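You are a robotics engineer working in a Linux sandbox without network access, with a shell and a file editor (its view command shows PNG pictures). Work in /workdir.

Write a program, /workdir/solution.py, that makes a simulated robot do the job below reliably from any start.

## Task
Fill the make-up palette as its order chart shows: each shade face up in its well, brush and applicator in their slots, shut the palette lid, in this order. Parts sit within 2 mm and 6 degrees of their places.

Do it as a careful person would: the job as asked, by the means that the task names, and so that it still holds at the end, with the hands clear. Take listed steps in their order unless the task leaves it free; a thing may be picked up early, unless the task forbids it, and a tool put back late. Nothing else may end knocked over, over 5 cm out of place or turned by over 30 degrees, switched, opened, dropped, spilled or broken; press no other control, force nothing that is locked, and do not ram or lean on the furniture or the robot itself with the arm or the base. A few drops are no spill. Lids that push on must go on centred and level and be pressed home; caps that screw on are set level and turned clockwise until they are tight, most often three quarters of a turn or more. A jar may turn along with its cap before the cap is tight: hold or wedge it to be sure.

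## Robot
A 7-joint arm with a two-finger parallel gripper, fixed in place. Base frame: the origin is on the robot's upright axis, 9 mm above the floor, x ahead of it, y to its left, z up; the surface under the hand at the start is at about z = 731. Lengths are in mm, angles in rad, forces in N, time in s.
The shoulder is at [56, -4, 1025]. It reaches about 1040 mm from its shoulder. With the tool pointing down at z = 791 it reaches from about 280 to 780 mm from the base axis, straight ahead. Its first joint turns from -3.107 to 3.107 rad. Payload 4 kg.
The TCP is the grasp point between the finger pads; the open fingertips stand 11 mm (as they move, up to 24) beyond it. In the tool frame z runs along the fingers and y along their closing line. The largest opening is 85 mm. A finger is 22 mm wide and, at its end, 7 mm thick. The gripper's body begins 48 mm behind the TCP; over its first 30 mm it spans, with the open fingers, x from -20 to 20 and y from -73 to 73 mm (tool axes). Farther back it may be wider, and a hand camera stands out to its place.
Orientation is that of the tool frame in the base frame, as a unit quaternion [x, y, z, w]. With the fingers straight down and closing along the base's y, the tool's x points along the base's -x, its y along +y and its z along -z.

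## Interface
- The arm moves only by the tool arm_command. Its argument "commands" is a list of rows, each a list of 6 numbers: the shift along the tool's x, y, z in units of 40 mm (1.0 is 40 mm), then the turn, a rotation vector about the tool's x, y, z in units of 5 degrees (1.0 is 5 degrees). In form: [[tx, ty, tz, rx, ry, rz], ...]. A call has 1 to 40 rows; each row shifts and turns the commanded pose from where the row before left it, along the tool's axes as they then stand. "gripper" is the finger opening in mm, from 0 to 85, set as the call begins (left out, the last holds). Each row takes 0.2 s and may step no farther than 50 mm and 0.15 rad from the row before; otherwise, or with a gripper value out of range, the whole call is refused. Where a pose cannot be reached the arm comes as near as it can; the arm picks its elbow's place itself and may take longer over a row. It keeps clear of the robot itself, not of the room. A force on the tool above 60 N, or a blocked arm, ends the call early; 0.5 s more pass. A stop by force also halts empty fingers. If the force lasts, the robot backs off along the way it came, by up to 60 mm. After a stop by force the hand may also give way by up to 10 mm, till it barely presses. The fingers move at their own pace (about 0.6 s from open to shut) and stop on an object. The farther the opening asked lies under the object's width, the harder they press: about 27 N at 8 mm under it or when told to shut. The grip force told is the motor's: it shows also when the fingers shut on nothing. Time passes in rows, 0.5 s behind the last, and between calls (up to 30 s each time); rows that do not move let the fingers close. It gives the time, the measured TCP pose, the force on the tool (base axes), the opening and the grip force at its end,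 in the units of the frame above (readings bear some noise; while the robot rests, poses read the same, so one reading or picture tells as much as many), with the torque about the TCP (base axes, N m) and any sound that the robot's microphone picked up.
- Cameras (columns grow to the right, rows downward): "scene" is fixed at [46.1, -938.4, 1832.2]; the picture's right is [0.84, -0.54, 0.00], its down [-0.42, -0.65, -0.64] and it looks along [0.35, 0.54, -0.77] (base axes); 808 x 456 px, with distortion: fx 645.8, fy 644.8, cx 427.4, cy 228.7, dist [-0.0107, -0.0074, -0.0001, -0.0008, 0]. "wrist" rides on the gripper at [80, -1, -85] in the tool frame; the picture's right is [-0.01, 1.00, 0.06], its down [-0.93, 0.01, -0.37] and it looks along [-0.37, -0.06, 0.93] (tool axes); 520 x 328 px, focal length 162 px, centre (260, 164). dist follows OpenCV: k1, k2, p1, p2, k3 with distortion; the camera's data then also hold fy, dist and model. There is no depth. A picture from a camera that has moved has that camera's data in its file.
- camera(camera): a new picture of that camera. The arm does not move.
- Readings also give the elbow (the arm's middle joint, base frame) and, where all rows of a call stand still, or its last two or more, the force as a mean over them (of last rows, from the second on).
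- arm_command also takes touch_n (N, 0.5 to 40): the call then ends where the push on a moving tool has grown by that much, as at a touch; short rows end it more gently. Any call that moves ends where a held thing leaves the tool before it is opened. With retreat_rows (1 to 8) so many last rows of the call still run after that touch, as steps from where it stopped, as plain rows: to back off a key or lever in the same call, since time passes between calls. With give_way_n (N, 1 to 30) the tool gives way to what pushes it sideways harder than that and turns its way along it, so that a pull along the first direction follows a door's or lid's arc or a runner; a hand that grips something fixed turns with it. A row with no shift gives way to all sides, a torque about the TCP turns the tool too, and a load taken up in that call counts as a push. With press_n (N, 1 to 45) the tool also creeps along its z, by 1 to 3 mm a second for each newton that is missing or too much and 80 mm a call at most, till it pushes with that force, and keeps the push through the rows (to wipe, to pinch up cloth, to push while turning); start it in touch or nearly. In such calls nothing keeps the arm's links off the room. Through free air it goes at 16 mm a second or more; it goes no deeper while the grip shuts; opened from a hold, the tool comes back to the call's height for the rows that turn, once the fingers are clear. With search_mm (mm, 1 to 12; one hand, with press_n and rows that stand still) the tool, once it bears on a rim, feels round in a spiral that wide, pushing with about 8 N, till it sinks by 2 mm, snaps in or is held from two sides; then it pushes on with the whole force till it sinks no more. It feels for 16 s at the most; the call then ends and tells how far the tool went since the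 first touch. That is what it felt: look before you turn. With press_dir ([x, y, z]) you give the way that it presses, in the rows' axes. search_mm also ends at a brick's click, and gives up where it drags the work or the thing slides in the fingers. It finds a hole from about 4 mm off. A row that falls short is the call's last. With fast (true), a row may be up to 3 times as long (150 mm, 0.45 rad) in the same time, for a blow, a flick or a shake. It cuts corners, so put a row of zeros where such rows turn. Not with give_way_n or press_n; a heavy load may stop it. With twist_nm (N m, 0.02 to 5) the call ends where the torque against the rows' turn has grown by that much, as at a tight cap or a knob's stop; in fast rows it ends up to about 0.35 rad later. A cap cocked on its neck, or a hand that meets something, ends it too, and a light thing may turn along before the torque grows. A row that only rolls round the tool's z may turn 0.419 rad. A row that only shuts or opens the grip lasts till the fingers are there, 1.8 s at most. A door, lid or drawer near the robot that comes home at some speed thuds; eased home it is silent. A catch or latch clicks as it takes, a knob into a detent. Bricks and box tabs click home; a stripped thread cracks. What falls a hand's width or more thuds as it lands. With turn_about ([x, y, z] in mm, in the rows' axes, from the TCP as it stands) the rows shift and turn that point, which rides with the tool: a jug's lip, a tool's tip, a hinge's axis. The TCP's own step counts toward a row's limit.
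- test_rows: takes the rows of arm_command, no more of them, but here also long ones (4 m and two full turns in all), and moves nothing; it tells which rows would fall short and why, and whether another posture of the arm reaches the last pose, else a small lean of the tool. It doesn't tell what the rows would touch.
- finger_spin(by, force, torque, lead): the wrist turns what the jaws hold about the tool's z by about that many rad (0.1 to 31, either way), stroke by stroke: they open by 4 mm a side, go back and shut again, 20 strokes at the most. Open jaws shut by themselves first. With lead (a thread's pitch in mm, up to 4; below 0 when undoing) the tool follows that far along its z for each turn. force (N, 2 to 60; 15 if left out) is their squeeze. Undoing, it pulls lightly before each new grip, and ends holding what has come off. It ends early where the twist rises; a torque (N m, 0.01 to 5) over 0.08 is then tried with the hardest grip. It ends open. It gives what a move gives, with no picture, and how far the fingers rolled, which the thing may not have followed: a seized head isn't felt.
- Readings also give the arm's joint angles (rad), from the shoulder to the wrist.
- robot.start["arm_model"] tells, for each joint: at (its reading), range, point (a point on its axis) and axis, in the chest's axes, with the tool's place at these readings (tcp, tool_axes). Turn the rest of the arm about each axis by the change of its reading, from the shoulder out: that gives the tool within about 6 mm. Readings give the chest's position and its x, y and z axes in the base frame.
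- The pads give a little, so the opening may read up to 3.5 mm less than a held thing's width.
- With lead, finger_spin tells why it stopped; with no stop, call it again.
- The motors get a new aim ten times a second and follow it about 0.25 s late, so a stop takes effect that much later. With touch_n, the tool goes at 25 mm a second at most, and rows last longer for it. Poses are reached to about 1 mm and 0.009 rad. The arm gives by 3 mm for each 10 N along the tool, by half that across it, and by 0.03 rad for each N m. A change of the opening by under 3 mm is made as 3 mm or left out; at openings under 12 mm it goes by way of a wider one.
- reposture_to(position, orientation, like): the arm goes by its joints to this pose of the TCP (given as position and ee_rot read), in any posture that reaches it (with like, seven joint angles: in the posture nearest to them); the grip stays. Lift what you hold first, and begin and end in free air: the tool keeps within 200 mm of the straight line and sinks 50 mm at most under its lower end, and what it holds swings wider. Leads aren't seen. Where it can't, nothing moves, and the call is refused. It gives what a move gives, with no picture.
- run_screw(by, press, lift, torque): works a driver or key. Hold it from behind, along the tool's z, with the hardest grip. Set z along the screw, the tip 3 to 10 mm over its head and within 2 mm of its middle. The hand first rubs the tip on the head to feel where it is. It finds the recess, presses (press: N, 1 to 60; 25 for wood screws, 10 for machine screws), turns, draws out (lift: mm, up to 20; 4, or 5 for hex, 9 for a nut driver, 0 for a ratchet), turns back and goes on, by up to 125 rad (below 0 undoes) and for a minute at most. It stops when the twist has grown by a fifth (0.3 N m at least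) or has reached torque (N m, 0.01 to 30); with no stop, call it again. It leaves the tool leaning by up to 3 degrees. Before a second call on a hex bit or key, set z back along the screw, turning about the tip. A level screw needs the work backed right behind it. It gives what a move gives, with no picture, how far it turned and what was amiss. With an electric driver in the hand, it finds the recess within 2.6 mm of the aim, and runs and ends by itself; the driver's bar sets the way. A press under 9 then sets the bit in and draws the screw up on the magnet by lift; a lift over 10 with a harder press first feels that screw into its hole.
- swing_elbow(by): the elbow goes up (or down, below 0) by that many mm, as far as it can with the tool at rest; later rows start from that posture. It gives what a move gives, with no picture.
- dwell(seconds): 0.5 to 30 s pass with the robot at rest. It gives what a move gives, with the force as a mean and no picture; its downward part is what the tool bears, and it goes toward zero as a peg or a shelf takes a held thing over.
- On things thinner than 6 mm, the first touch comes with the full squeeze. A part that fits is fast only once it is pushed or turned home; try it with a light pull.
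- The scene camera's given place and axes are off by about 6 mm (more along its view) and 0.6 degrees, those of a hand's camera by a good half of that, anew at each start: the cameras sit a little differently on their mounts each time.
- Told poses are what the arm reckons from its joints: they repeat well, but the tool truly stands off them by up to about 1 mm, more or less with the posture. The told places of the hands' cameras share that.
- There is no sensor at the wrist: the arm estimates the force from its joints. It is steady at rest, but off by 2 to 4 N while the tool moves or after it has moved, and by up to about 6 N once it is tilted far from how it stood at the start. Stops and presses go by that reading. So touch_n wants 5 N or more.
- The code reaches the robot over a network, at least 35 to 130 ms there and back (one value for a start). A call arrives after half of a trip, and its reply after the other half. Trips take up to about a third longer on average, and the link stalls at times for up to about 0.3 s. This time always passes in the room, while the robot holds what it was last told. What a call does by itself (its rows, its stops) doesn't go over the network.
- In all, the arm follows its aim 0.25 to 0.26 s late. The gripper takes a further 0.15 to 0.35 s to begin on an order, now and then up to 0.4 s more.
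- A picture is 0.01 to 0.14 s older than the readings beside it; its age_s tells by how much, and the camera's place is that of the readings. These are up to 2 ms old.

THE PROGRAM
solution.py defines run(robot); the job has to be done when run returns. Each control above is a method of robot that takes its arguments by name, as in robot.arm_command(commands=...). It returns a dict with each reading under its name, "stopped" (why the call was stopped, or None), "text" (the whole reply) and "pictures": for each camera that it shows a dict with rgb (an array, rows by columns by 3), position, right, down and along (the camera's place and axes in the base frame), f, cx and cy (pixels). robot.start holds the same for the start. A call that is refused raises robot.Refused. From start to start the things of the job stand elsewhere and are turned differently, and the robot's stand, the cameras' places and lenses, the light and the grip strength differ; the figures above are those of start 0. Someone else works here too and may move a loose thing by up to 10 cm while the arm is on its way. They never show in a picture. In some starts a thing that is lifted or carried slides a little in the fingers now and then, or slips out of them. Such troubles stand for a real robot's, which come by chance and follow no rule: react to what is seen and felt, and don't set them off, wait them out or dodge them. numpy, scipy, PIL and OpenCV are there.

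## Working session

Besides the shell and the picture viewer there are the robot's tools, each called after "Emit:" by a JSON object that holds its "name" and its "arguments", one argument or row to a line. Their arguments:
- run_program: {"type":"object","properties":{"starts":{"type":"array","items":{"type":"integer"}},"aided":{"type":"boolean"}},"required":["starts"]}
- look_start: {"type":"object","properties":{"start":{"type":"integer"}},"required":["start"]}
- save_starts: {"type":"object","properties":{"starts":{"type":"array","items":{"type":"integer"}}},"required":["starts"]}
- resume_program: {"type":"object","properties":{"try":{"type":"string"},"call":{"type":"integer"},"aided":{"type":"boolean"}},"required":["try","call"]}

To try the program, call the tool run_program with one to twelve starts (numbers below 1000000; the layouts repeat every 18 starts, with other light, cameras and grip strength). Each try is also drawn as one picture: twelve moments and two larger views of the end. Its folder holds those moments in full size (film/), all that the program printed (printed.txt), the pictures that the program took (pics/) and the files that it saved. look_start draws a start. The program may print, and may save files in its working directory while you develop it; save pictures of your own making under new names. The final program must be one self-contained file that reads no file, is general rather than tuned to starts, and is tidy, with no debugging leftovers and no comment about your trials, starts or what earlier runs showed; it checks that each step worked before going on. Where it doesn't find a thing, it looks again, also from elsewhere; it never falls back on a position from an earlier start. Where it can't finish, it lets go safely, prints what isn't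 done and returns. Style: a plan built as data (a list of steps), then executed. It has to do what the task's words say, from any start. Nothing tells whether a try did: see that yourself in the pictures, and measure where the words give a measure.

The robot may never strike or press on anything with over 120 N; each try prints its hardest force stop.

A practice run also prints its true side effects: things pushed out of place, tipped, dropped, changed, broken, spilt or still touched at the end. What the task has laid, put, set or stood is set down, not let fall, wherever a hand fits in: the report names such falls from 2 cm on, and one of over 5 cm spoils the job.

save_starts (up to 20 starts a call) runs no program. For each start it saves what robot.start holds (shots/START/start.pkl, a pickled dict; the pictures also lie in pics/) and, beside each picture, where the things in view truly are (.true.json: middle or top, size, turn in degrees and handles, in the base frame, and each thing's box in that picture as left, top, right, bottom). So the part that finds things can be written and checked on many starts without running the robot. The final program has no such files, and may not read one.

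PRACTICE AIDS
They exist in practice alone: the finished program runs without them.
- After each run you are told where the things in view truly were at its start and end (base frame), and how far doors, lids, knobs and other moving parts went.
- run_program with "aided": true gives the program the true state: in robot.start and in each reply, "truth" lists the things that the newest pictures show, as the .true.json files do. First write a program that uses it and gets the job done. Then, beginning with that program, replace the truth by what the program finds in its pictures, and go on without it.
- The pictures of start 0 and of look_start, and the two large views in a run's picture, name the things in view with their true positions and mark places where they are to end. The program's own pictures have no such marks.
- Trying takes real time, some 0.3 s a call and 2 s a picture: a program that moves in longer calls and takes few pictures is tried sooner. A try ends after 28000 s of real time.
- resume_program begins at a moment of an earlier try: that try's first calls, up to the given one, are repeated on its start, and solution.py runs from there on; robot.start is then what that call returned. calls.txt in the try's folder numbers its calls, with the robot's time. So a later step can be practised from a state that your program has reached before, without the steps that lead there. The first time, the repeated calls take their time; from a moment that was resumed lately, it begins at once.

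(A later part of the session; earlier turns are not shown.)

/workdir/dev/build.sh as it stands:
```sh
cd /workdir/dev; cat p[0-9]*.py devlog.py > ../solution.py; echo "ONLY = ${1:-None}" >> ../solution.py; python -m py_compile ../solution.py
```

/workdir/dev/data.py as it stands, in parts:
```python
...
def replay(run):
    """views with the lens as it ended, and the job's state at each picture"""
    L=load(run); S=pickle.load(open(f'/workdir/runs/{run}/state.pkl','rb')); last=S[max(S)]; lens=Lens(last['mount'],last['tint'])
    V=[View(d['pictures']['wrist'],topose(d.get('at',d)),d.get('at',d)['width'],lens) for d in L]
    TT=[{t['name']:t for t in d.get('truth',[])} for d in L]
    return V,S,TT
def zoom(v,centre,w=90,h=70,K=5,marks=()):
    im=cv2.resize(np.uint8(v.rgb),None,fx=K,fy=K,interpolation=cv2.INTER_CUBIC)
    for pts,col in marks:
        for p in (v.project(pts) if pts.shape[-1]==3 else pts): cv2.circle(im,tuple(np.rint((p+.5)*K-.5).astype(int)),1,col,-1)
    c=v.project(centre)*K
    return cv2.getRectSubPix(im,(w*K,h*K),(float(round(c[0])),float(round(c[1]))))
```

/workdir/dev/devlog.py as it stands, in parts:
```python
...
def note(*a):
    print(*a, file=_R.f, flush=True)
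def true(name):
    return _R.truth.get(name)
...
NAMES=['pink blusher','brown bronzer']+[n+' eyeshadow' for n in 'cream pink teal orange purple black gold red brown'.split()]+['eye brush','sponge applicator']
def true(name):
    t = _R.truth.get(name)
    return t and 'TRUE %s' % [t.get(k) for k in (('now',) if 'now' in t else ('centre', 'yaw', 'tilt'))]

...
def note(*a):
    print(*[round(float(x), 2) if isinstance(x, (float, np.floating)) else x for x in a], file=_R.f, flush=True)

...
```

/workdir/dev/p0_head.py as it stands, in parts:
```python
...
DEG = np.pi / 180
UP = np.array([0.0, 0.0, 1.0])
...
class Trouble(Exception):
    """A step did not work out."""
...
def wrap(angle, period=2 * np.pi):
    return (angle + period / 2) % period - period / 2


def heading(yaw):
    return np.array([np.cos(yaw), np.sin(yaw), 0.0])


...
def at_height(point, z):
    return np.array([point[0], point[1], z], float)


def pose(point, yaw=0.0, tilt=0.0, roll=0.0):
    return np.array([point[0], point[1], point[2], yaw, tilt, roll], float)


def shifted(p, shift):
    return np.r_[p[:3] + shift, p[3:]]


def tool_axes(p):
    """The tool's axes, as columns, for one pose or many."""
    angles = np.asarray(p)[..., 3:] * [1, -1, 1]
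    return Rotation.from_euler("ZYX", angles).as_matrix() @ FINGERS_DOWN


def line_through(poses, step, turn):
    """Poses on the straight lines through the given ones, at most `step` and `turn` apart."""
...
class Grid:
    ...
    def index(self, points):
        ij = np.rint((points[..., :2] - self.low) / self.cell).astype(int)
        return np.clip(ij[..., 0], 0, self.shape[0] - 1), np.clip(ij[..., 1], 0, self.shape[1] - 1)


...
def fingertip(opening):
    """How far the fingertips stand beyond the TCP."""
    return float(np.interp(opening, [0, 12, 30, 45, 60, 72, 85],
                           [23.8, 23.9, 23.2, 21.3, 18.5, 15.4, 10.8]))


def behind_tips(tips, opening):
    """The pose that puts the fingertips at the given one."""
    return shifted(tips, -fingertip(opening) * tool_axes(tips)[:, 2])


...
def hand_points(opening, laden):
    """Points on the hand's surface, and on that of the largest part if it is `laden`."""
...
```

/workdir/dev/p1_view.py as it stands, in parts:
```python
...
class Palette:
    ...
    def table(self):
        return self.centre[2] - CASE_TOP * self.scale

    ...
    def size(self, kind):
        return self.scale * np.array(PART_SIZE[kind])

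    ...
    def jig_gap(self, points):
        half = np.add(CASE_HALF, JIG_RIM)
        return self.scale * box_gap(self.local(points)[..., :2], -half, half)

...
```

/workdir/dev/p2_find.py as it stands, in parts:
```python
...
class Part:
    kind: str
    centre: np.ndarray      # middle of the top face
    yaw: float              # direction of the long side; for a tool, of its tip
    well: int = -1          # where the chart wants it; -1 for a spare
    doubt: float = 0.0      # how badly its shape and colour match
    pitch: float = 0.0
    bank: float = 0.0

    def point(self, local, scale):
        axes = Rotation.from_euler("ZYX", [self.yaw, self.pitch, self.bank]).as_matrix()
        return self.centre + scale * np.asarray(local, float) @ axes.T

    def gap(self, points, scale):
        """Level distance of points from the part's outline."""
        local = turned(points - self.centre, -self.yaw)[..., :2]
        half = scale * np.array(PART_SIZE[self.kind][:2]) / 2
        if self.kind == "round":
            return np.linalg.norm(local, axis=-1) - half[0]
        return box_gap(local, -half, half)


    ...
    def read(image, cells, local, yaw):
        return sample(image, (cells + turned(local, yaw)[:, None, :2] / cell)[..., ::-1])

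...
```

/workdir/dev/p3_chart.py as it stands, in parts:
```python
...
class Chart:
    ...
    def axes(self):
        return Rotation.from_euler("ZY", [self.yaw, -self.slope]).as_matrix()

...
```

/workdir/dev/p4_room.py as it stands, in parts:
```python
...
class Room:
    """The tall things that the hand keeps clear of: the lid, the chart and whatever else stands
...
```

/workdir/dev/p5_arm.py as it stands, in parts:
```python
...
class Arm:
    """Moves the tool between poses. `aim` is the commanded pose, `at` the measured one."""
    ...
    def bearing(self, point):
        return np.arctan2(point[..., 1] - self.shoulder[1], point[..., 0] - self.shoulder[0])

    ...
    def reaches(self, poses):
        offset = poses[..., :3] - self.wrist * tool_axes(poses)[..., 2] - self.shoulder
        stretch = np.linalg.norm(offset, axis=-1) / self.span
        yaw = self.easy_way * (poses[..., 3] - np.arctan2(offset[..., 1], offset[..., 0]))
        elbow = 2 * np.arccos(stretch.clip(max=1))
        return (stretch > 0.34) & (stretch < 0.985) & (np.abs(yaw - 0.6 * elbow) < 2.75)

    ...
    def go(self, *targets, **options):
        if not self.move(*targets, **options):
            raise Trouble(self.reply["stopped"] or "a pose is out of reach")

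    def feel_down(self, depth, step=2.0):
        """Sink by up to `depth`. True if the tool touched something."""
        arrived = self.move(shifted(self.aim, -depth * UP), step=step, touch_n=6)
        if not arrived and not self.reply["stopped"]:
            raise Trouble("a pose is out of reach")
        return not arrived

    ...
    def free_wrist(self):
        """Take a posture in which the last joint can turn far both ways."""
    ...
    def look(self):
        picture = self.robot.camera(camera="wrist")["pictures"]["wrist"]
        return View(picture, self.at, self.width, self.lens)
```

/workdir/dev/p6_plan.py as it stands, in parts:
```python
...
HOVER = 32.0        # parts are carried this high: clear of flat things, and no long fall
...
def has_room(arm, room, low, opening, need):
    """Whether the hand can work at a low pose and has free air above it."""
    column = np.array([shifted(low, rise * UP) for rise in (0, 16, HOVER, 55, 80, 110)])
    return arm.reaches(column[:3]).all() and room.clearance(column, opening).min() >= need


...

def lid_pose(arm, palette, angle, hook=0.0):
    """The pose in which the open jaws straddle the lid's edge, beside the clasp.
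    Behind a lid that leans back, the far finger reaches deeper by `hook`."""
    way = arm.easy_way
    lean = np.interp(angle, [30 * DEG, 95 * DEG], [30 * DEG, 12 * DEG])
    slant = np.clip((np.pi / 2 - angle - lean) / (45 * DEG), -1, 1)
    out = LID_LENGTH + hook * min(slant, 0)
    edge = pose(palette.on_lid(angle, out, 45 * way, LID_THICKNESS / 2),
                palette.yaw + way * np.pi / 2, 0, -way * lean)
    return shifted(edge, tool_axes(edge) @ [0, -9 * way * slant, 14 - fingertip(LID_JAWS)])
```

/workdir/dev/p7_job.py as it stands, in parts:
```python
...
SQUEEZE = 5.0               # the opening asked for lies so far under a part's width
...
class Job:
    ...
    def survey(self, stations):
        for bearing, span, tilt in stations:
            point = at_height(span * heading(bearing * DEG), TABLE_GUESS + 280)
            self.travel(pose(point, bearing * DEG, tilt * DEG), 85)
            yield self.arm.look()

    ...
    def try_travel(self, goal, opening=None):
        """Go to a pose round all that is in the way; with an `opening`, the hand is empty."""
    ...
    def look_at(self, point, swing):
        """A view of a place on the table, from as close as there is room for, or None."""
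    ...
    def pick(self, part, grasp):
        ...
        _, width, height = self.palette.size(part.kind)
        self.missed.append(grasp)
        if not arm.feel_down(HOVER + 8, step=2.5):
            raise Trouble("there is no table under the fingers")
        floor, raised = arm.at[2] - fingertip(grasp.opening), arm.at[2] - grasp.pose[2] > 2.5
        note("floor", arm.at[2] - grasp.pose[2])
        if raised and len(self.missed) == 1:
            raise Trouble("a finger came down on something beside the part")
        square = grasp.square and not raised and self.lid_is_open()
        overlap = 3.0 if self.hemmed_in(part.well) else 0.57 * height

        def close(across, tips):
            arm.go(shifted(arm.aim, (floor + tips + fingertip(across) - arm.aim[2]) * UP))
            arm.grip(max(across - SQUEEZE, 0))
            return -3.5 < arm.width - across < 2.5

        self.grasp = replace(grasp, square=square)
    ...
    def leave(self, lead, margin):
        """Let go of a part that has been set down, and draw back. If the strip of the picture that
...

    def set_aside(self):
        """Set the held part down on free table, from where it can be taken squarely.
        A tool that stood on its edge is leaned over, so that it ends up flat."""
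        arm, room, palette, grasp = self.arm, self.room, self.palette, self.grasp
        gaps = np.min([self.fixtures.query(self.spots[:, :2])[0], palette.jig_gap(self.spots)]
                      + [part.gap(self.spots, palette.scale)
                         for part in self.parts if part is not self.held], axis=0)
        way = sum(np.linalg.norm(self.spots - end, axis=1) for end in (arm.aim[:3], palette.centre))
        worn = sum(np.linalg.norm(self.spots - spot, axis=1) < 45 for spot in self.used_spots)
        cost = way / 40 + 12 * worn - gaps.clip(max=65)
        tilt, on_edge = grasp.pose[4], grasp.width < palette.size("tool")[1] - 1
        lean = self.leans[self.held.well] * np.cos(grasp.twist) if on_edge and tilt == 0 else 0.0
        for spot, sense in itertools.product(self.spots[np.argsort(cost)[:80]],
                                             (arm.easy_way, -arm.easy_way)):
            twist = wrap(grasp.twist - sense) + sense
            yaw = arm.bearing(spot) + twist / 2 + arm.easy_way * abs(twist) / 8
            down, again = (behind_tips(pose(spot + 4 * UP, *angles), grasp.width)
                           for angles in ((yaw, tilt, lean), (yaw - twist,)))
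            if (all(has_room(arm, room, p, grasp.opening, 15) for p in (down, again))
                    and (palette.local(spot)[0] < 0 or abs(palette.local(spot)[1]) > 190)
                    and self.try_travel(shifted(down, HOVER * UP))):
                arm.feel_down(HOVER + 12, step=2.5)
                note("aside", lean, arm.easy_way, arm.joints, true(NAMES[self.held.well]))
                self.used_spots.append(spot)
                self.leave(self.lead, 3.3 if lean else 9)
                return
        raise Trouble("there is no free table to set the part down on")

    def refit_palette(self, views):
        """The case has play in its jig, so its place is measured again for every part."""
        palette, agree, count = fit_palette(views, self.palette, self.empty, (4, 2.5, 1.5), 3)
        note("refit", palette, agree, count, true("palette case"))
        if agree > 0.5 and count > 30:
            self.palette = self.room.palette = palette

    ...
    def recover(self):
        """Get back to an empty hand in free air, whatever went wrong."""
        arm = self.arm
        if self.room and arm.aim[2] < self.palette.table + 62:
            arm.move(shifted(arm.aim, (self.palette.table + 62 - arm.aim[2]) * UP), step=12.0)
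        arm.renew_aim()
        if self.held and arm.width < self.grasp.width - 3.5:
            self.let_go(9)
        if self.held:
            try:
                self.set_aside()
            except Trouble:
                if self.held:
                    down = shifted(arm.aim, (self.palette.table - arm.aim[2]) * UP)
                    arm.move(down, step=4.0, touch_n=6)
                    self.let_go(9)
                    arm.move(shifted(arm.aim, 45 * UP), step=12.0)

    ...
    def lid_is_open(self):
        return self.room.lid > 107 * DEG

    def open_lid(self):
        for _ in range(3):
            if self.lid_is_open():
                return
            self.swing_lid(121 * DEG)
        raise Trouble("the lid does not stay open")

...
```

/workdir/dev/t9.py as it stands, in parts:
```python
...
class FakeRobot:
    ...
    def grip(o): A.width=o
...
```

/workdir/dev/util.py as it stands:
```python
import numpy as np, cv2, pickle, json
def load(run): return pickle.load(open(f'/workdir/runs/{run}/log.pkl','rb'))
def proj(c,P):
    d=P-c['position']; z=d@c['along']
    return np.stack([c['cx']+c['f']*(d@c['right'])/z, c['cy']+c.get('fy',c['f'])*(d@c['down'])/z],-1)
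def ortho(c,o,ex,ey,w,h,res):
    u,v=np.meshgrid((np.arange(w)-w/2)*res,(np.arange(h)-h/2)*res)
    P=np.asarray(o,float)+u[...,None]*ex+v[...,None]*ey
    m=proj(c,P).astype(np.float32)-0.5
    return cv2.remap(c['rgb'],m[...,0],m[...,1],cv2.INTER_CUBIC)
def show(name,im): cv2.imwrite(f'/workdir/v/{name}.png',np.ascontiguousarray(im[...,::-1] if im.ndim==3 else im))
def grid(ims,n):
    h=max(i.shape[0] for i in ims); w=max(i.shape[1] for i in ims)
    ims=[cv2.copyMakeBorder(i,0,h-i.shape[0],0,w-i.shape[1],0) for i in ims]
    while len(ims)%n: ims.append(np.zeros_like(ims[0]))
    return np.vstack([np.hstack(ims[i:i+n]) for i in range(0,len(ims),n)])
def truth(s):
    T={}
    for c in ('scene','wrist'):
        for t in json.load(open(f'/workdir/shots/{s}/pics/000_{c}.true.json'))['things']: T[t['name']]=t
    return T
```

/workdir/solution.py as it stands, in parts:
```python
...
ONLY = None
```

```bash
cd /workdir/dev && python - <<'E'
from data import *
V,S,TT=replay('038_start5417')
print(TT[65].get('black eyeshadow'))
c=np.array([604,-254,750.])
show('a',grid([zoom(V[n],c,120,100,4) for n in (65,66,71,72)],4))
E
```

```text
{'name': 'black eyeshadow', 'centre': [604.0, -254.0, 746.0], 'size': [26.0, 26.0, 7.0], 'yaw': -83.0, 'tilt': 180, 'foot_top_z': [742.0, 749.0]}
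```

View /workdir/v/a.png

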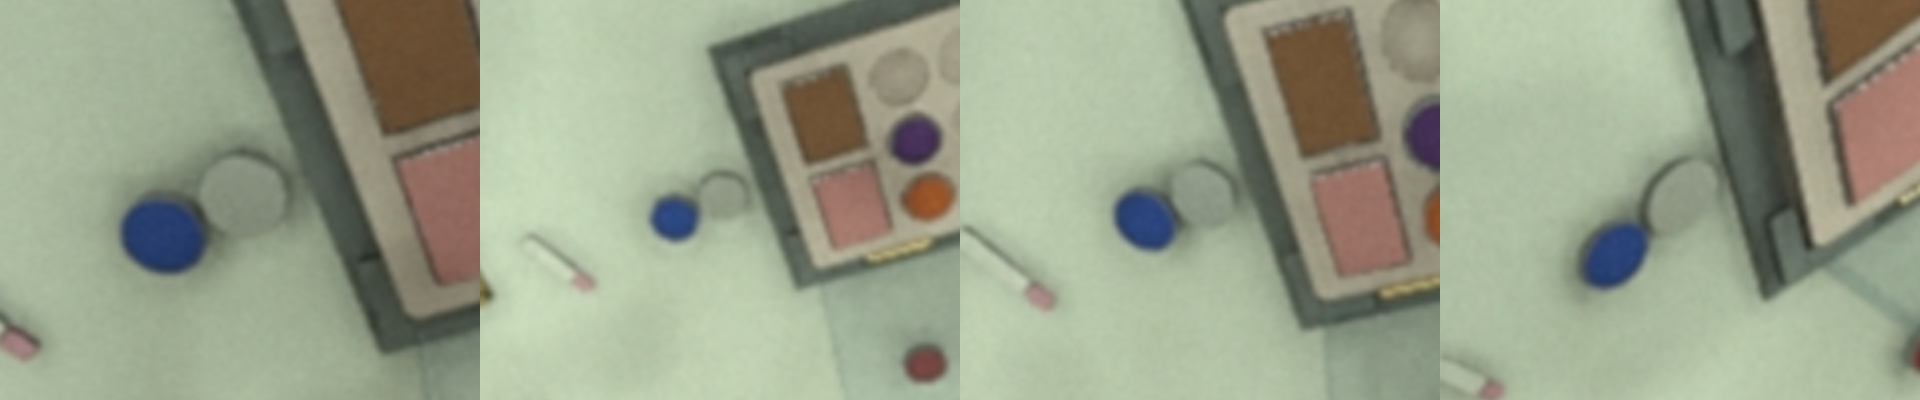

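```bash
cd /workdir && cat dev/p0_head.py dev/p1_view.py dev/p2_find.py dev/p3_chart.py dev/p4_room.py dev/p5_arm.py dev/p6_plan.py | grep -v '^ *note(' > solution.py && cat >> solution.py <<'E'
def run(robot):
    print(robot.start['arm_model']['range'])
    arm=Arm(robot); arm.free_wrist(); print(arm.easy_way, arm.joints)
    first=0
    for spot in ((330,0),(430,0),(550,0),(680,0)):
        out=[]
        for y in range(-150,181,30):
            yaw=arm.easy_way*y*DEG
            P=[arm.aim]+[behind_tips(pose((*spot,760),yaw,t*DEG),30) for t in (0,33,-55,33,-55)]
            path=line_through(P,200,0.35); axes=tool_axes(path)
            shifts=np.einsum("nji,nj->ni",axes[:-1],np.diff(path[:,:3],axis=0))
            turns=Rotation.from_matrix(axes[:-1].transpose(0,2,1)@axes[1:]).as_rotvec()
            r=robot.test_rows(commands=np.hstack([shifts/40,turns/(5*DEG)]).tolist())
            short='short' in r['text']
            if first<1 or (short and first<3) : print({k:v for k,v in r.items() if k!='pictures'}); first+=1
            out.append((y,r['text'][:22],bool(arm.reaches(np.array(P)).all())))
        print(spot,out)
E
```

```text
(no output)
```

Emit:
{"name": "resume_program", "arguments": {
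  "try": "035_start720025",
  "call": 1,
  "aided": true
}}

```text
start 720025: the program ran to its end; ended at 20 s after 50 calls; force stops 0; side effects: none; picture: runs/039_start720025/film.png
truly, at the start (base frame, mm): cream eyeshadow middle [427.0, 49.0, 739.0], turned -83.0 degrees; gold eyeshadow middle [761.0, 306.0, 739.0], turned -86.0 degrees; orange eyeshadow middle [783.0, 219.0, 739.0], turned -83.0 degrees; pink eyeshadow middle [342.0, 195.0, 739.0], turned -83.0 degrees; red eyeshadow middle [781.0, 146.0, 739.0], turned 59.0 degrees; purple eyeshadow middle [680.0, -142.0, 739.0], turned -161.0 degrees; teal eyeshadow middle [439.0, -33.0, 739.0], turned -126.0 degrees; brown eyeshadow middle [553.0, -183.0, 739.0], turned 60.0 degrees; black eyeshadow middle [608.0, 356.0, 739.0], turned 144.0 degrees; pink blusher middle [730.0, 103.0, 739.0], turned -128.0 degrees; brown bronzer middle [751.0, -114.0, 739.0], turned -168.0 degrees; eye brush middle [447.0, -156.0, 738.0], turned -131.0 degrees; sponge applicator middle [700.0, -240.0, 738.0], turned -60.0 degrees; palette lid middle [674.0, 56.0, 800.0], turned to 116.6 degrees (shut 0.0, open 125.0); green eyeshadow middle [661.0, 240.0, 739.0], turned -71.0 degrees; palette case middle [584.0, 58.0, 744.0], turned -91.0 degrees
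truly, at the end (base frame, mm): cream eyeshadow middle [427.0, 49.0, 739.0], turned -83.0 degrees; gold eyeshadow middle [761.0, 306.0, 739.0], turned -86.0 degrees; orange eyeshadow middle [783.0, 219.0, 739.0], turned -83.0 degrees; pink eyeshadow middle [342.0, 195.0, 739.0], turned -83.0 degrees; red eyeshadow middle [781.0, 146.0, 739.0], turned 59.0 degrees; purple eyeshadow middle [680.0, -142.0, 739.0], turned -161.0 degrees; teal eyeshadow middle [439.0, -33.0, 739.0], turned -126.0 degrees; brown eyeshadow middle [553.0, -183.0, 739.0], turned 60.0 degrees; black eyeshadow middle [608.0, 356.0, 739.0], turned 144.0 degrees; pink blusher middle [730.0, 103.0, 739.0], turned -128.0 degrees; brown bronzer middle [751.0, -114.0, 739.0], turned -168.0 degrees; eye brush middle [447.0, -156.0, 738.0], turned -131.0 degrees; sponge applicator middle [700.0, -240.0, 738.0], turned -60.0 degrees; palette lid middle [674.0, 56.0, 800.0], turned to 116.6 degrees (shut 0.0, open 125.0); palette case middle [584.0, 58.0, 744.0], turned -91.0 degrees; blue eyeshadow middle [586.0, -132.0, 739.0], turned -71.0 degrees
truly, parts that move: palette lid turns from 0 (shut) to 125 (open) degrees: 116.6 at the start, 116.6 to 116.6 on the way, 116.6 at the end
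0, 738.0], 'size': [9.0, 45.0, 6.0], 'yaw': -60.0, 'tilt': 0, 'foot_top_z': [736.0, 741.0]}, {'name': 'palette lid', 'centre': [674.0, 56.0, 800.0], 'handles': [[700.0, 56.0, 853.0]], 'moves': 'turns', 'axis': [0.02, 1.0, 0.0], 'pivot': [643.0, 57.0, 750.0], 'now': 116.6, 'shut_open': [0.0, 125.0]}, {'name': 'palette case', 'centre': [584.0, 58.0, 744.0], 'size': [179.0, 113.0, 10.0], 'yaw': -91.0, 'tilt': 0, 'foot_top_z': [739.0, 750.0]}, {'name': 'blue eyeshadow', 'centre': [586.0, -132.0, 739.0], 'size': [26.0, 26.0, 8.0], 'yaw': -71.0, 'tilt': 0, 'foot_top_z': [736.0, 743.0]}]}
(330, 0) [(-150, 'would fall short: row ', False), (-120, 'every row is in reach', False), (-90, 'every row is in reach', False), (-60, 'would fall short: row ', False), (-30, 'would fall short: row ', False), (0, 'would fall short: row ', False), (30, 'would fall short: row ', False), (60, 'every row is in reach', False), (90, 'every row is in reach', True), (120, 'every row is in reach', True), (150, 'would fall short: row ', False), (180, 'would fall short: row ', False)]
(430, 0) [(-150, 'would fall short: row ', False), (-120, 'every row is in reach', False), (-90, 'every row is in reach', False), (-60, 'every row is in reach', False), (-30, 'every row is in reach', False), (0, 'would fall short: row ', False), (30, 'every row is in reach', False), (60, 'every row is in reach', True), (90, 'every row is in reach', True), (120, 'every row is in reach', True), (150, 'would fall short: row ', False), (180, 'would fall short: row ', False)]
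(550, 0) [(-150, 'every row is in reach', False), (-120, 'every row is in reach', False), (-90, 'every row is in reach', False), (-60, 'every row is in reach', True), (-30, 'would fall short: row ', False), (0, 'would fall short: row ', False), (30, 'would fall short: row ', False), (60, 'every row is in reach', True), (90, 'every row is in reach', True), (120, 'every row is in reach', True), (150, 'every row is in reach', True), (180, 'would fall short: row ', False)]
(680, 0) [(-150, 'would fall short: row ', False), (-120, 'every row is in reach', False), (-90, 'every row is in reach', True), (-60, 'would fall short: row ', False), (-30, 'would fall short: row ', False), (0, 'would fall short: row ', False), (30, 'would fall short: row ', False), (60, 'would fall short: row ', False), (90, 'every row is in reach', True), (120, 'every row is in reach', False), (150, 'would fall short: row ', False), (180, 'would fall short: row ', False)]
```

```bash
cd /workdir && sed -n '/def take(/,/def fill(/p' dev/p7_job.py && python - <<'E'
p='dev/p7_job.py'; s=open(p).read()
old=s[s.index('    def set_aside(self):'):s.index('            twist = wrap(grasp.twist - sense) + sense')]
new='''    def free_spots(self):
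        """Places on the table for the held part, the roomiest and nearest first."""
        ends = self.arm.aim[:3], self.palette.centre
        gaps = np.min([self.fixtures.query(self.spots[:, :2])[0], self.palette.jig_gap(self.spots)]
                      + [part.gap(self.spots, self.palette.scale)
                         for part in self.parts if part is not self.held], axis=0)
        way = sum(np.linalg.norm(self.spots - end, axis=1) for end in ends)
        worn = sum(np.linalg.norm(self.spots - spot, axis=1) < 45 for spot in self.used_spots)
        return self.spots[np.argsort(way / 40 + 12 * worn - gaps.clip(max=65))]

    def set_aside(self):
        """Set the held part down on free table, from where it can be taken squarely.
        A tool that stood on its edge is leaned over, so that it ends up flat."""
        arm, room, palette, grasp = self.arm, self.room, self.palette, self.grasp
        tilt, on_edge = grasp.pose[4], grasp.width < palette.size("tool")[1] - 1
        lean = self.leans[self.held.well] * np.cos(grasp.twist) if on_edge and tilt == 0 else 0.0
        for spot, sense in itertools.product(self.free_spots()[:80], (arm.easy_way, -arm.easy_way)):
'''
s=s.replace(old,new)
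s=s.replace('''    def refit_palette(self, views):''','''    def can_lean(self, low):
        """Whether the hand can take up a low pose with only bare table under its low parts."""
        points = hand_points(int(self.grasp.opening), False) @ tool_axes(low).T + low[:3]
        points = points[points[:, 2] < self.palette.table + Room.LOW]
        return (self.fixtures.query(points[:, :2])[0].min() > 5
                and has_room(self.arm, self.room, low, self.grasp.opening, 15))

    def turn_over(self):
        """Turn the held pan over on free table. The hand leans from side to side twice: the pan
        comes to stand on its edge between the fingers, and then to lie on its other face."""
        arm, grasp = self.arm, self.grasp
        length, width, height = self.palette.size(self.held.kind)
        half = (length + width - grasp.width) / 2
        for spot, turn in itertools.product(self.free_spots()[:200], (90, 70, 110, -90)):
            yaw = arm.bearing(spot) + arm.easy_way * turn * DEG
            down = pose(spot - self.lead * heading(yaw) + self.hang * UP, yaw, grasp.pose[4])
            if (all(map(self.can_lean, quarter_turn(spot + height * UP, yaw, 0, grasp.width)))
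                    and self.try_travel(shifted(down, HOVER * UP))):
                break
        else:
            raise Trouble("there is no room to turn the pan over")
        self.used_spots.append(spot)
        arm.feel_down(HOVER + 8, step=2.5)
        spot = at_height(spot, arm.at[2] - self.hang)
        note("flip", spot, turn, self.palette.table, grasp, self.lead)
        for corner, level in ((1, height / 2), (-1, half)):
            arm.grip(grasp.width + 7)
            note("open", arm.look() and true(NAMES[self.held.well]))
            arc = quarter_turn(spot + level * UP, yaw, corner, grasp.width)
            arm.go(*(shifted(p, 5 * UP) for p in (arm.aim, *arc[3::-1])), arc[0], step=6.0)
            arm.grip(grasp.width - SQUEEZE)
            note("shut", arm.look() and true(NAMES[self.held.well]))
            if arm.width < grasp.width - 3.5:
                raise Trouble("the pan did not stay between the fingers")
            arm.go(*(shifted(p, (half + 8 - level) * UP) for p in arc), step=6.0, turn=0.1)
            arm.feel_down(half + 10, step=1.5)
            note("down", arm.look() and true(NAMES[self.held.well]))
        self.grasp, self.hang = replace(grasp, pose=arm.at), arm.at[2] - spot[2]
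        self.leave((spot - arm.at[:3]) @ heading(yaw), 9)

    def refit_palette(self, views):''')
s=s.replace('''                self.set_aside()
                self.open_lid()
''','''                if part.face_down:
                    self.turn_over()
                else:
                    self.set_aside()
                self.open_lid()
''')
s=s.replace("square = grasp.square and not raised and self.lid_is_open()","square = grasp.square and not (raised or part.face_down) and self.lid_is_open()")
open(p,'w').write(s)
p='dev/p6_plan.py'; s=open(p).read()
s=s.replace('''def lid_pose(arm''','''def quarter_turn(point, yaw, corner, opening):
    """Poses that lean the hand as far as the table allows, from one side to the other, about a
    point between the fingertips: at their middle, or at the corner 1 or -1."""
    leans = [pose(point, yaw, tilt) for tilt in np.linspace(33, -55, 9) * DEG]
    return [shifted(p, tool_axes(p) @ [-7 * corner, 0, 1.5 - fingertip(opening)]) for p in leans]


def lid_pose(arm''')
open(p,'w').write(s)
p='dev/p2_find.py'; s=open(p).read()
assert '    bank: float = 0.0\n' in s
s=s.replace('    bank: float = 0.0\n','    bank: float = 0.0\n    face_down: bool = False\n')
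open(p,'w').write(s)
open('dev/devlog.py','a').write('''
_locate = Job.locate; _flipped = set(); _turn = Job.turn_over
def _jlocate(self, well):
    part, view = _locate(self, well)
    if ONLY and 'flip' in ONLY and well not in _flipped: part.face_down = True
    return part, view
def _jturn(self):
    part = self.held
    _turn(self); _flipped.add(part.well)
    if ONLY and 'data' in ONLY:
        for swing, off in ((0, (0, 0, 0)), (45 * DEG, (30, 60, 0)), (-45 * DEG, (-20, -90, 0))):
            self.look_at(part.centre + off, swing)
        list(self.survey(((self.arm.bearing(part.centre) / DEG, 400, 5), (0, 420, 0), (-28, 540, 5), (28, 540, 5))))
        note('RESULT', true(NAMES[part.well]))
        raise _Done()
class _Done(Exception): pass
_fill = Job.fill
def _jfill(self, well):
    try: _fill(self, well)
    except _Done: pass
Job.locate = _jlocate; Job.turn_over = _jturn; Job.fill = _jfill
''')
E
bash dev/build.sh "[1,4,'flip','data']"
```

```text
    def take(self, well):
        """Get a square hold of a well's part. One that is hard to get at is first moved to free
        table, with the lid swung out of the way if need be. False if the part is in its well."""
        for attempt in range(5):
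            part, view = self.locate(well)
            self.leans.setdefault(well, self.lean_back(part))
            self.arm.renew_aim()
            if np.linalg.norm((part.centre - self.palette.seat(well))[:2]) < 4:
                self.check_seats([well])
                if well in self.filled:
                    return False
            clutter = self.obstacles_near(part, view)
            grasp = self.hover_over(grasps(self.arm, self.room, part, clutter, self.missed,
                                           detour=2 + 3 * attempt))
            if grasp:
                self.pick(part, grasp)
                if self.grasp.square:
                    self.used_spots = []
                    return True
                self.set_aside()
                self.open_lid()
            elif self.lid_is_open() and self.palette.hinge_gap(part.centre) < 250:
                self.swing_lid(LID_AJAR)
            else:
                self.drag_out(part, clutter)
        raise Trouble("the part cannot be taken squarely")

    def fill(self, well):
```

Emit:
{"name": "run_program", "arguments": {
  "starts": [5418,5421],
  "aided": true
}}

```text
start 5418: the program ran to its end; ended at 249 s after 145 calls; force stops 0; side effects: none; picture: runs/040_start5418/film.png
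truly, at the start (base frame, mm): cream eyeshadow middle [379.0, -517.0, 736.0], turned 161.0 degrees; gold eyeshadow middle [348.0, 133.0, 736.0], turned -135.0 degrees; orange eyeshadow middle [582.0, 133.0, 736.0], turned -139.0 degrees; pink eyeshadow middle [730.0, -10.0, 736.0], turned 176.0 degrees; red eyeshadow middle [377.0, -113.0, 736.0], turned 16.0 degrees; purple eyeshadow middle [404.0, -225.0, 736.0], turned -78.0 degrees; teal eyeshadow middle [740.0, -310.0, 736.0], turned -3.0 degrees; brown eyeshadow middle [387.0, -18.0, 736.0], turned 45.0 degrees; black eyeshadow middle [323.0, -249.0, 736.0], turned -61.0 degrees; pink blusher middle [762.0, 161.0, 736.0], turned 119.0 degrees; brown bronzer middle [722.0, 99.0, 736.0], turned 39.0 degrees; eye brush middle [604.0, -434.0, 734.0], turned -75.0 degrees; sponge applicator middle [506.0, -515.0, 737.0], turned -93.0 degrees; palette lid middle [637.0, -169.0, 807.0], turned to 111.2 degrees (shut 0.0, open 125.0); blue eyeshadow middle [453.0, -340.0, 736.0], turned -86.0 degrees; palette case middle [541.0, -163.0, 741.0], turned -94.0 degrees
truly, at the end (base frame, mm): 
truly, parts that move: palette lid turns from 0 (shut) to 125 (open) degrees: 111.2 at the start, 111.2 to 113.2 on the way, 113.2 at the end
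The palette is filled and shut.

start 5421: the program ran to its end; ended at 226 s after 146 calls; force stops 0; side effects: none; picture: runs/040_start5421/film.png
truly, at the start (base frame, mm): cream eyeshadow middle [537.0, 320.0, 753.0], turned -175.0 degrees; gold eyeshadow middle [477.0, 154.0, 753.0], turned 31.0 degrees; orange eyeshadow middle [713.0, -146.0, 753.0], turned -3.0 degrees; pink eyeshadow middle [730.0, 145.0, 753.0], turned -83.0 degrees; red eyeshadow middle [603.0, 339.0, 753.0], turned 172.0 degrees; purple eyeshadow middle [648.0, 204.0, 753.0], turned 149.0 degrees; teal eyeshadow middle [423.0, 248.0, 753.0], turned -170.0 degrees; brown eyeshadow middle [407.0, -70.0, 753.0], turned 162.0 degrees; black eyeshadow middle [674.0, -38.0, 753.0], turned -109.0 degrees; pink blusher middle [771.0, 386.0, 753.0], turned 22.0 degrees; brown bronzer middle [527.0, -182.0, 753.0], turned 134.0 degrees; eye brush middle [434.0, -180.0, 752.0], turned -84.0 degrees; sponge applicator middle [664.0, -309.0, 752.0], turned -126.0 degrees; palette lid middle [661.0, 27.0, 813.0], turned to 117.9 degrees (shut 0.0, open 125.0); blue eyeshadow middle [472.0, -107.0, 753.0], turned -63.0 degrees; palette case middle [570.0, 34.0, 758.0], turned -95.0 degrees
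truly, at the end (base frame, mm): 
truly, parts that move: palette lid turns from 0 (shut) to 125 (open) degrees: 117.9 at the start, 117.9 to 118.6 on the way, 118.6 at the end
The palette is filled and shut.
```

```bash
cd /workdir && grep -h '^flip\|^open\|^shut\|^down\|^RESULT\|^TROUBLE\|^cling' runs/040_*/dev.txt | cut -c1-170; awk '/^flip/{f=1} f' runs/040_start5421/dev.txt | head -36 | cut -c1-170
```

```text
flip [500.   120.   731.91] 90 731.55 G([722.3  99.7 751.7] [-51.   0.   0.] w35.9 o51 tw0 False) -0.24
open TRUE [[499.0, 119.0, 736.0], 15.0, 0]
shut TRUE [[500.0, 119.0, 736.0], 15.0, 0]
down TRUE [[500.0, 121.0, 756.0], 15.0, 89]
open TRUE [[500.0, 120.0, 756.0], 15.0, 90]
shut TRUE [[500.0, 120.0, 756.0], 15.0, 90]
down TRUE [[500.0, 121.0, 736.0], 15.0, 178]
cling brown bronzer 48.79 9 44.8 TRUE [[500.0, 121.0, 736.0], 15.0, 178] [[35, 39, 42, 47, 54, 57, 61, 61, 45, 3, 4, 4, 3, 3, 3, 3], [33, 36, 40, 44, 50, 53, 55, 55, 53, 
RESULT TRUE [[500.0, 121.0, 736.0], 15.0, 178]
flip [ 360.   -320.    733.15] 70 731.55 G([ 739.4 -309.8  754.2] [15.  8.  0.] w29.6 o45 tw0 False) 0.56
open TRUE [[740.0, -310.0, 736.0], -3.0, 0]
shut TRUE [[740.0, -310.0, 736.0], -3.0, 0]
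down TRUE [[740.0, -310.0, 736.0], -3.0, 0]
open TRUE [[740.0, -310.0, 736.0], -3.0, 0]
shut TRUE [[740.0, -310.0, 736.0], -3.0, 0]
down TRUE [[740.0, -310.0, 736.0], -3.0, 0]
cling teal eyeshadow 52.94 9 38.8 TRUE [[740.0, -310.0, 736.0], -3.0, 0] [[49, 51, 53, 53, 53, 54, 54, 44, 7, 10, 10, 11, 12, 12, 12, 13], [48, 51, 55, 54, 56, 57, 55, 49
RESULT TRUE [[740.0, -310.0, 736.0], -3.0, 0]
flip [420.    20.   749.54] 110 749.26 G([ 527.5 -182.3  770.2] [44.  0.  0.] w31.8 o47 tw0 False) 0.25
open TRUE [[420.0, 20.0, 753.0], -17.0, 0]
shut TRUE [[420.0, 20.0, 753.0], -16.0, 0]
down TRUE [[420.0, 20.0, 771.0], -17.0, 88]
open TRUE [[420.0, 20.0, 771.0], -17.0, 90]
shut TRUE [[420.0, 20.0, 771.0], -17.0, 90]
down TRUE [[419.0, 19.0, 754.0], -17.0, 178]
cling brown bronzer 28.39 9 41.3 TRUE [[419.0, 19.0, 754.0], -17.0, 178] [[31, 34, 37, 39, 29, 5, 11, 11, 10, 10, 10, 8, 8, 7, 8, 7], [28, 30, 33, 37, 32, 2, 8, 7, 7, 7, 
RESULT TRUE [[419.0, 19.0, 754.0], -17.0, 178]
flip [460.   260.   750.12] 70 749.26 G([423.1 247.7 771. ] [21.  0.  0.] w26.2 o41 tw0 False) -0.26
open TRUE [[423.0, 248.0, 753.0], -170.0, 0]
shut TRUE [[423.0, 248.0, 753.0], -170.0, 0]
down TRUE [[423.0, 248.0, 753.0], -170.0, 0]
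open TRUE [[423.0, 248.0, 753.0], -170.0, 0]
shut TRUE [[423.0, 248.0, 753.0], -170.0, 0]
down TRUE [[423.0, 248.0, 753.0], -170.0, 0]
cling teal eyeshadow 27.03 9 35.7 TRUE [[423.0, 248.0, 753.0], -170.0, 0] [[28, 32, 35, 38, 43, 44, 21, 4, 8, 8, 8, 7, 7, 6, 5, 5], [22, 25, 28, 31, 36, 42, 27, 2, 8, 8, 
RESULT TRUE [[423.0, 248.0, 753.0], -170.0, 0]
flip [420.    20.   749.54] 110 749.26 G([ 527.5 -182.3  770.2] [44.  0.  0.] w31.8 o47 tw0 False) 0.25
   #47 arm_ 1 {'gripper': 38.8} t 84.4 [420.0, 20.5, 772.8] w 39.5 F [-2.1, 0.5, -0.4] q7 -0.6   
   #48 arm_ 1 {'gripper': 38.8} t 85.1 [420.0, 20.5, 772.8] w 39.5 F [-2.2, 0.5, -0.3] q7 -0.6   
   #49 picture 16
open TRUE [[420.0, 20.0, 753.0], -17.0, 0]
   #50 arm_ 11 {} t 87.9 [421.4, 25.5, 775.5] w 39.5 F [-0.8, -0.3, 1.8] q7 -1.2   
   #51 arm_ 1 {'gripper': 26.8} t 89.1 [421.4, 25.5, 775.6] w 31.5 F [-0.6, -0.3, 1.2] q7 -1.2   
   #52 arm_ 1 {'gripper': 26.8} t 89.8 [421.3, 25.6, 775.6] w 31.5 F [-0.5, 0.0, 1.2] q7 -1.2   
   #53 picture 17
shut TRUE [[420.0, 20.0, 753.0], -16.0, 0]
   #54 arm_ 22 {} t 94.8 [414.1, -1.0, 785.5] w 31.5 F [-0.9, 0.7, 2.3] q7 0.1   
   #55 arm_ 23 {'touch_n': 6} t 97.1 [413.4, -1.1, 777.4] w 31.5 F [-0.9, 0.4, 3.9] q7 0.2 in row 9: the force on the tool changed by  
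   #56 picture 18
down TRUE [[420.0, 20.0, 771.0], -17.0, 88]
   #57 arm_ 1 {'gripper': 38.8} t 98.8 [413.5, -1.1, 777.4] w 39.5 F [-0.9, 0.4, 3.3] q7 0.2   
   #58 arm_ 1 {'gripper': 38.8} t 99.6 [413.5, -1.1, 777.4] w 39.5 F [-0.7, 0.4, 3.3] q7 0.2   
   #59 picture 19
open TRUE [[420.0, 20.0, 771.0], -17.0, 90]
   #60 arm_ 16 {} t 103.4 [424.9, 36.7, 785.0] w 39.5 F [-1.9, -0.6, -1.1] q7 -1.4   
   #61 arm_ 1 {'gripper': 26.8} t 104.5 [424.9, 36.7, 785.1] w 31.5 F [-1.9, -0.7, -1.0] q7 -1.4   
   #62 arm_ 1 {'gripper': 26.8} t 105.3 [424.9, 36.7, 785.1] w 31.5 F [-1.8, -0.4, -1.0] q7 -1.4   
   #63 picture 20
shut TRUE [[420.0, 20.0, 771.0], -17.0, 90]
   #64 arm_ 19 {} t 109.7 [415.6, 6.3, 797.6] w 31.5 F [-1.0, 1.1, 0.6] q7 0.1   
   #65 arm_ 23 {'touch_n': 6} t 114.2 [415.3, 5.4, 772.3] w 31.5 F [-2.5, 0.7, 1.5] q7 0.2 in row 20: the force on the tool changed b  
   #66 picture 21
down TRUE [[419.0, 19.0, 754.0], -17.0, 178]
leave brown bronzer G([415.3   5.4 772.3] [-107.  -55.    0.] w31.8 o47 tw0 False)
   #67 picture 22
   #68 arm_ 1 {'gripper': 40.8} t 115.4 [415.4, 5.5, 772.2] w 41.3 F [-2.2, 0.7, 1.2] q7 0.2   
   #69 arm_ 5 {} t 117.0 [412.0, -6.6, 781.2] w 41.3 F [-1.5, 1.1, -0.1] q7 0.1   
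   #70 picture 23
cling brown bronzer 28.39 9 41.3 TRUE [[419.0, 19.0, 754.0], -17.0, 178] [[31, 34, 37, 39, 29, 5, 11, 11, 10, 10, 10, 8, 8, 7, 8, 7], [28, 30, 33, 37, 32, 2, 8, 7, 7, 7, 
   #71 arm_ 4 {} t 118.4 [411.9, -6.4, 812.9] w 41.3 F [-1.3, 0.7, 0.6] q7 0.1   
route [[455.0, 25.0, 879.0]]
   #72 arm_ 22 {} t 123.3 [454.5, 23.5, 879.1] w 41.3 F [-2.2, 0.6, -0.1] q7 0.6   
```

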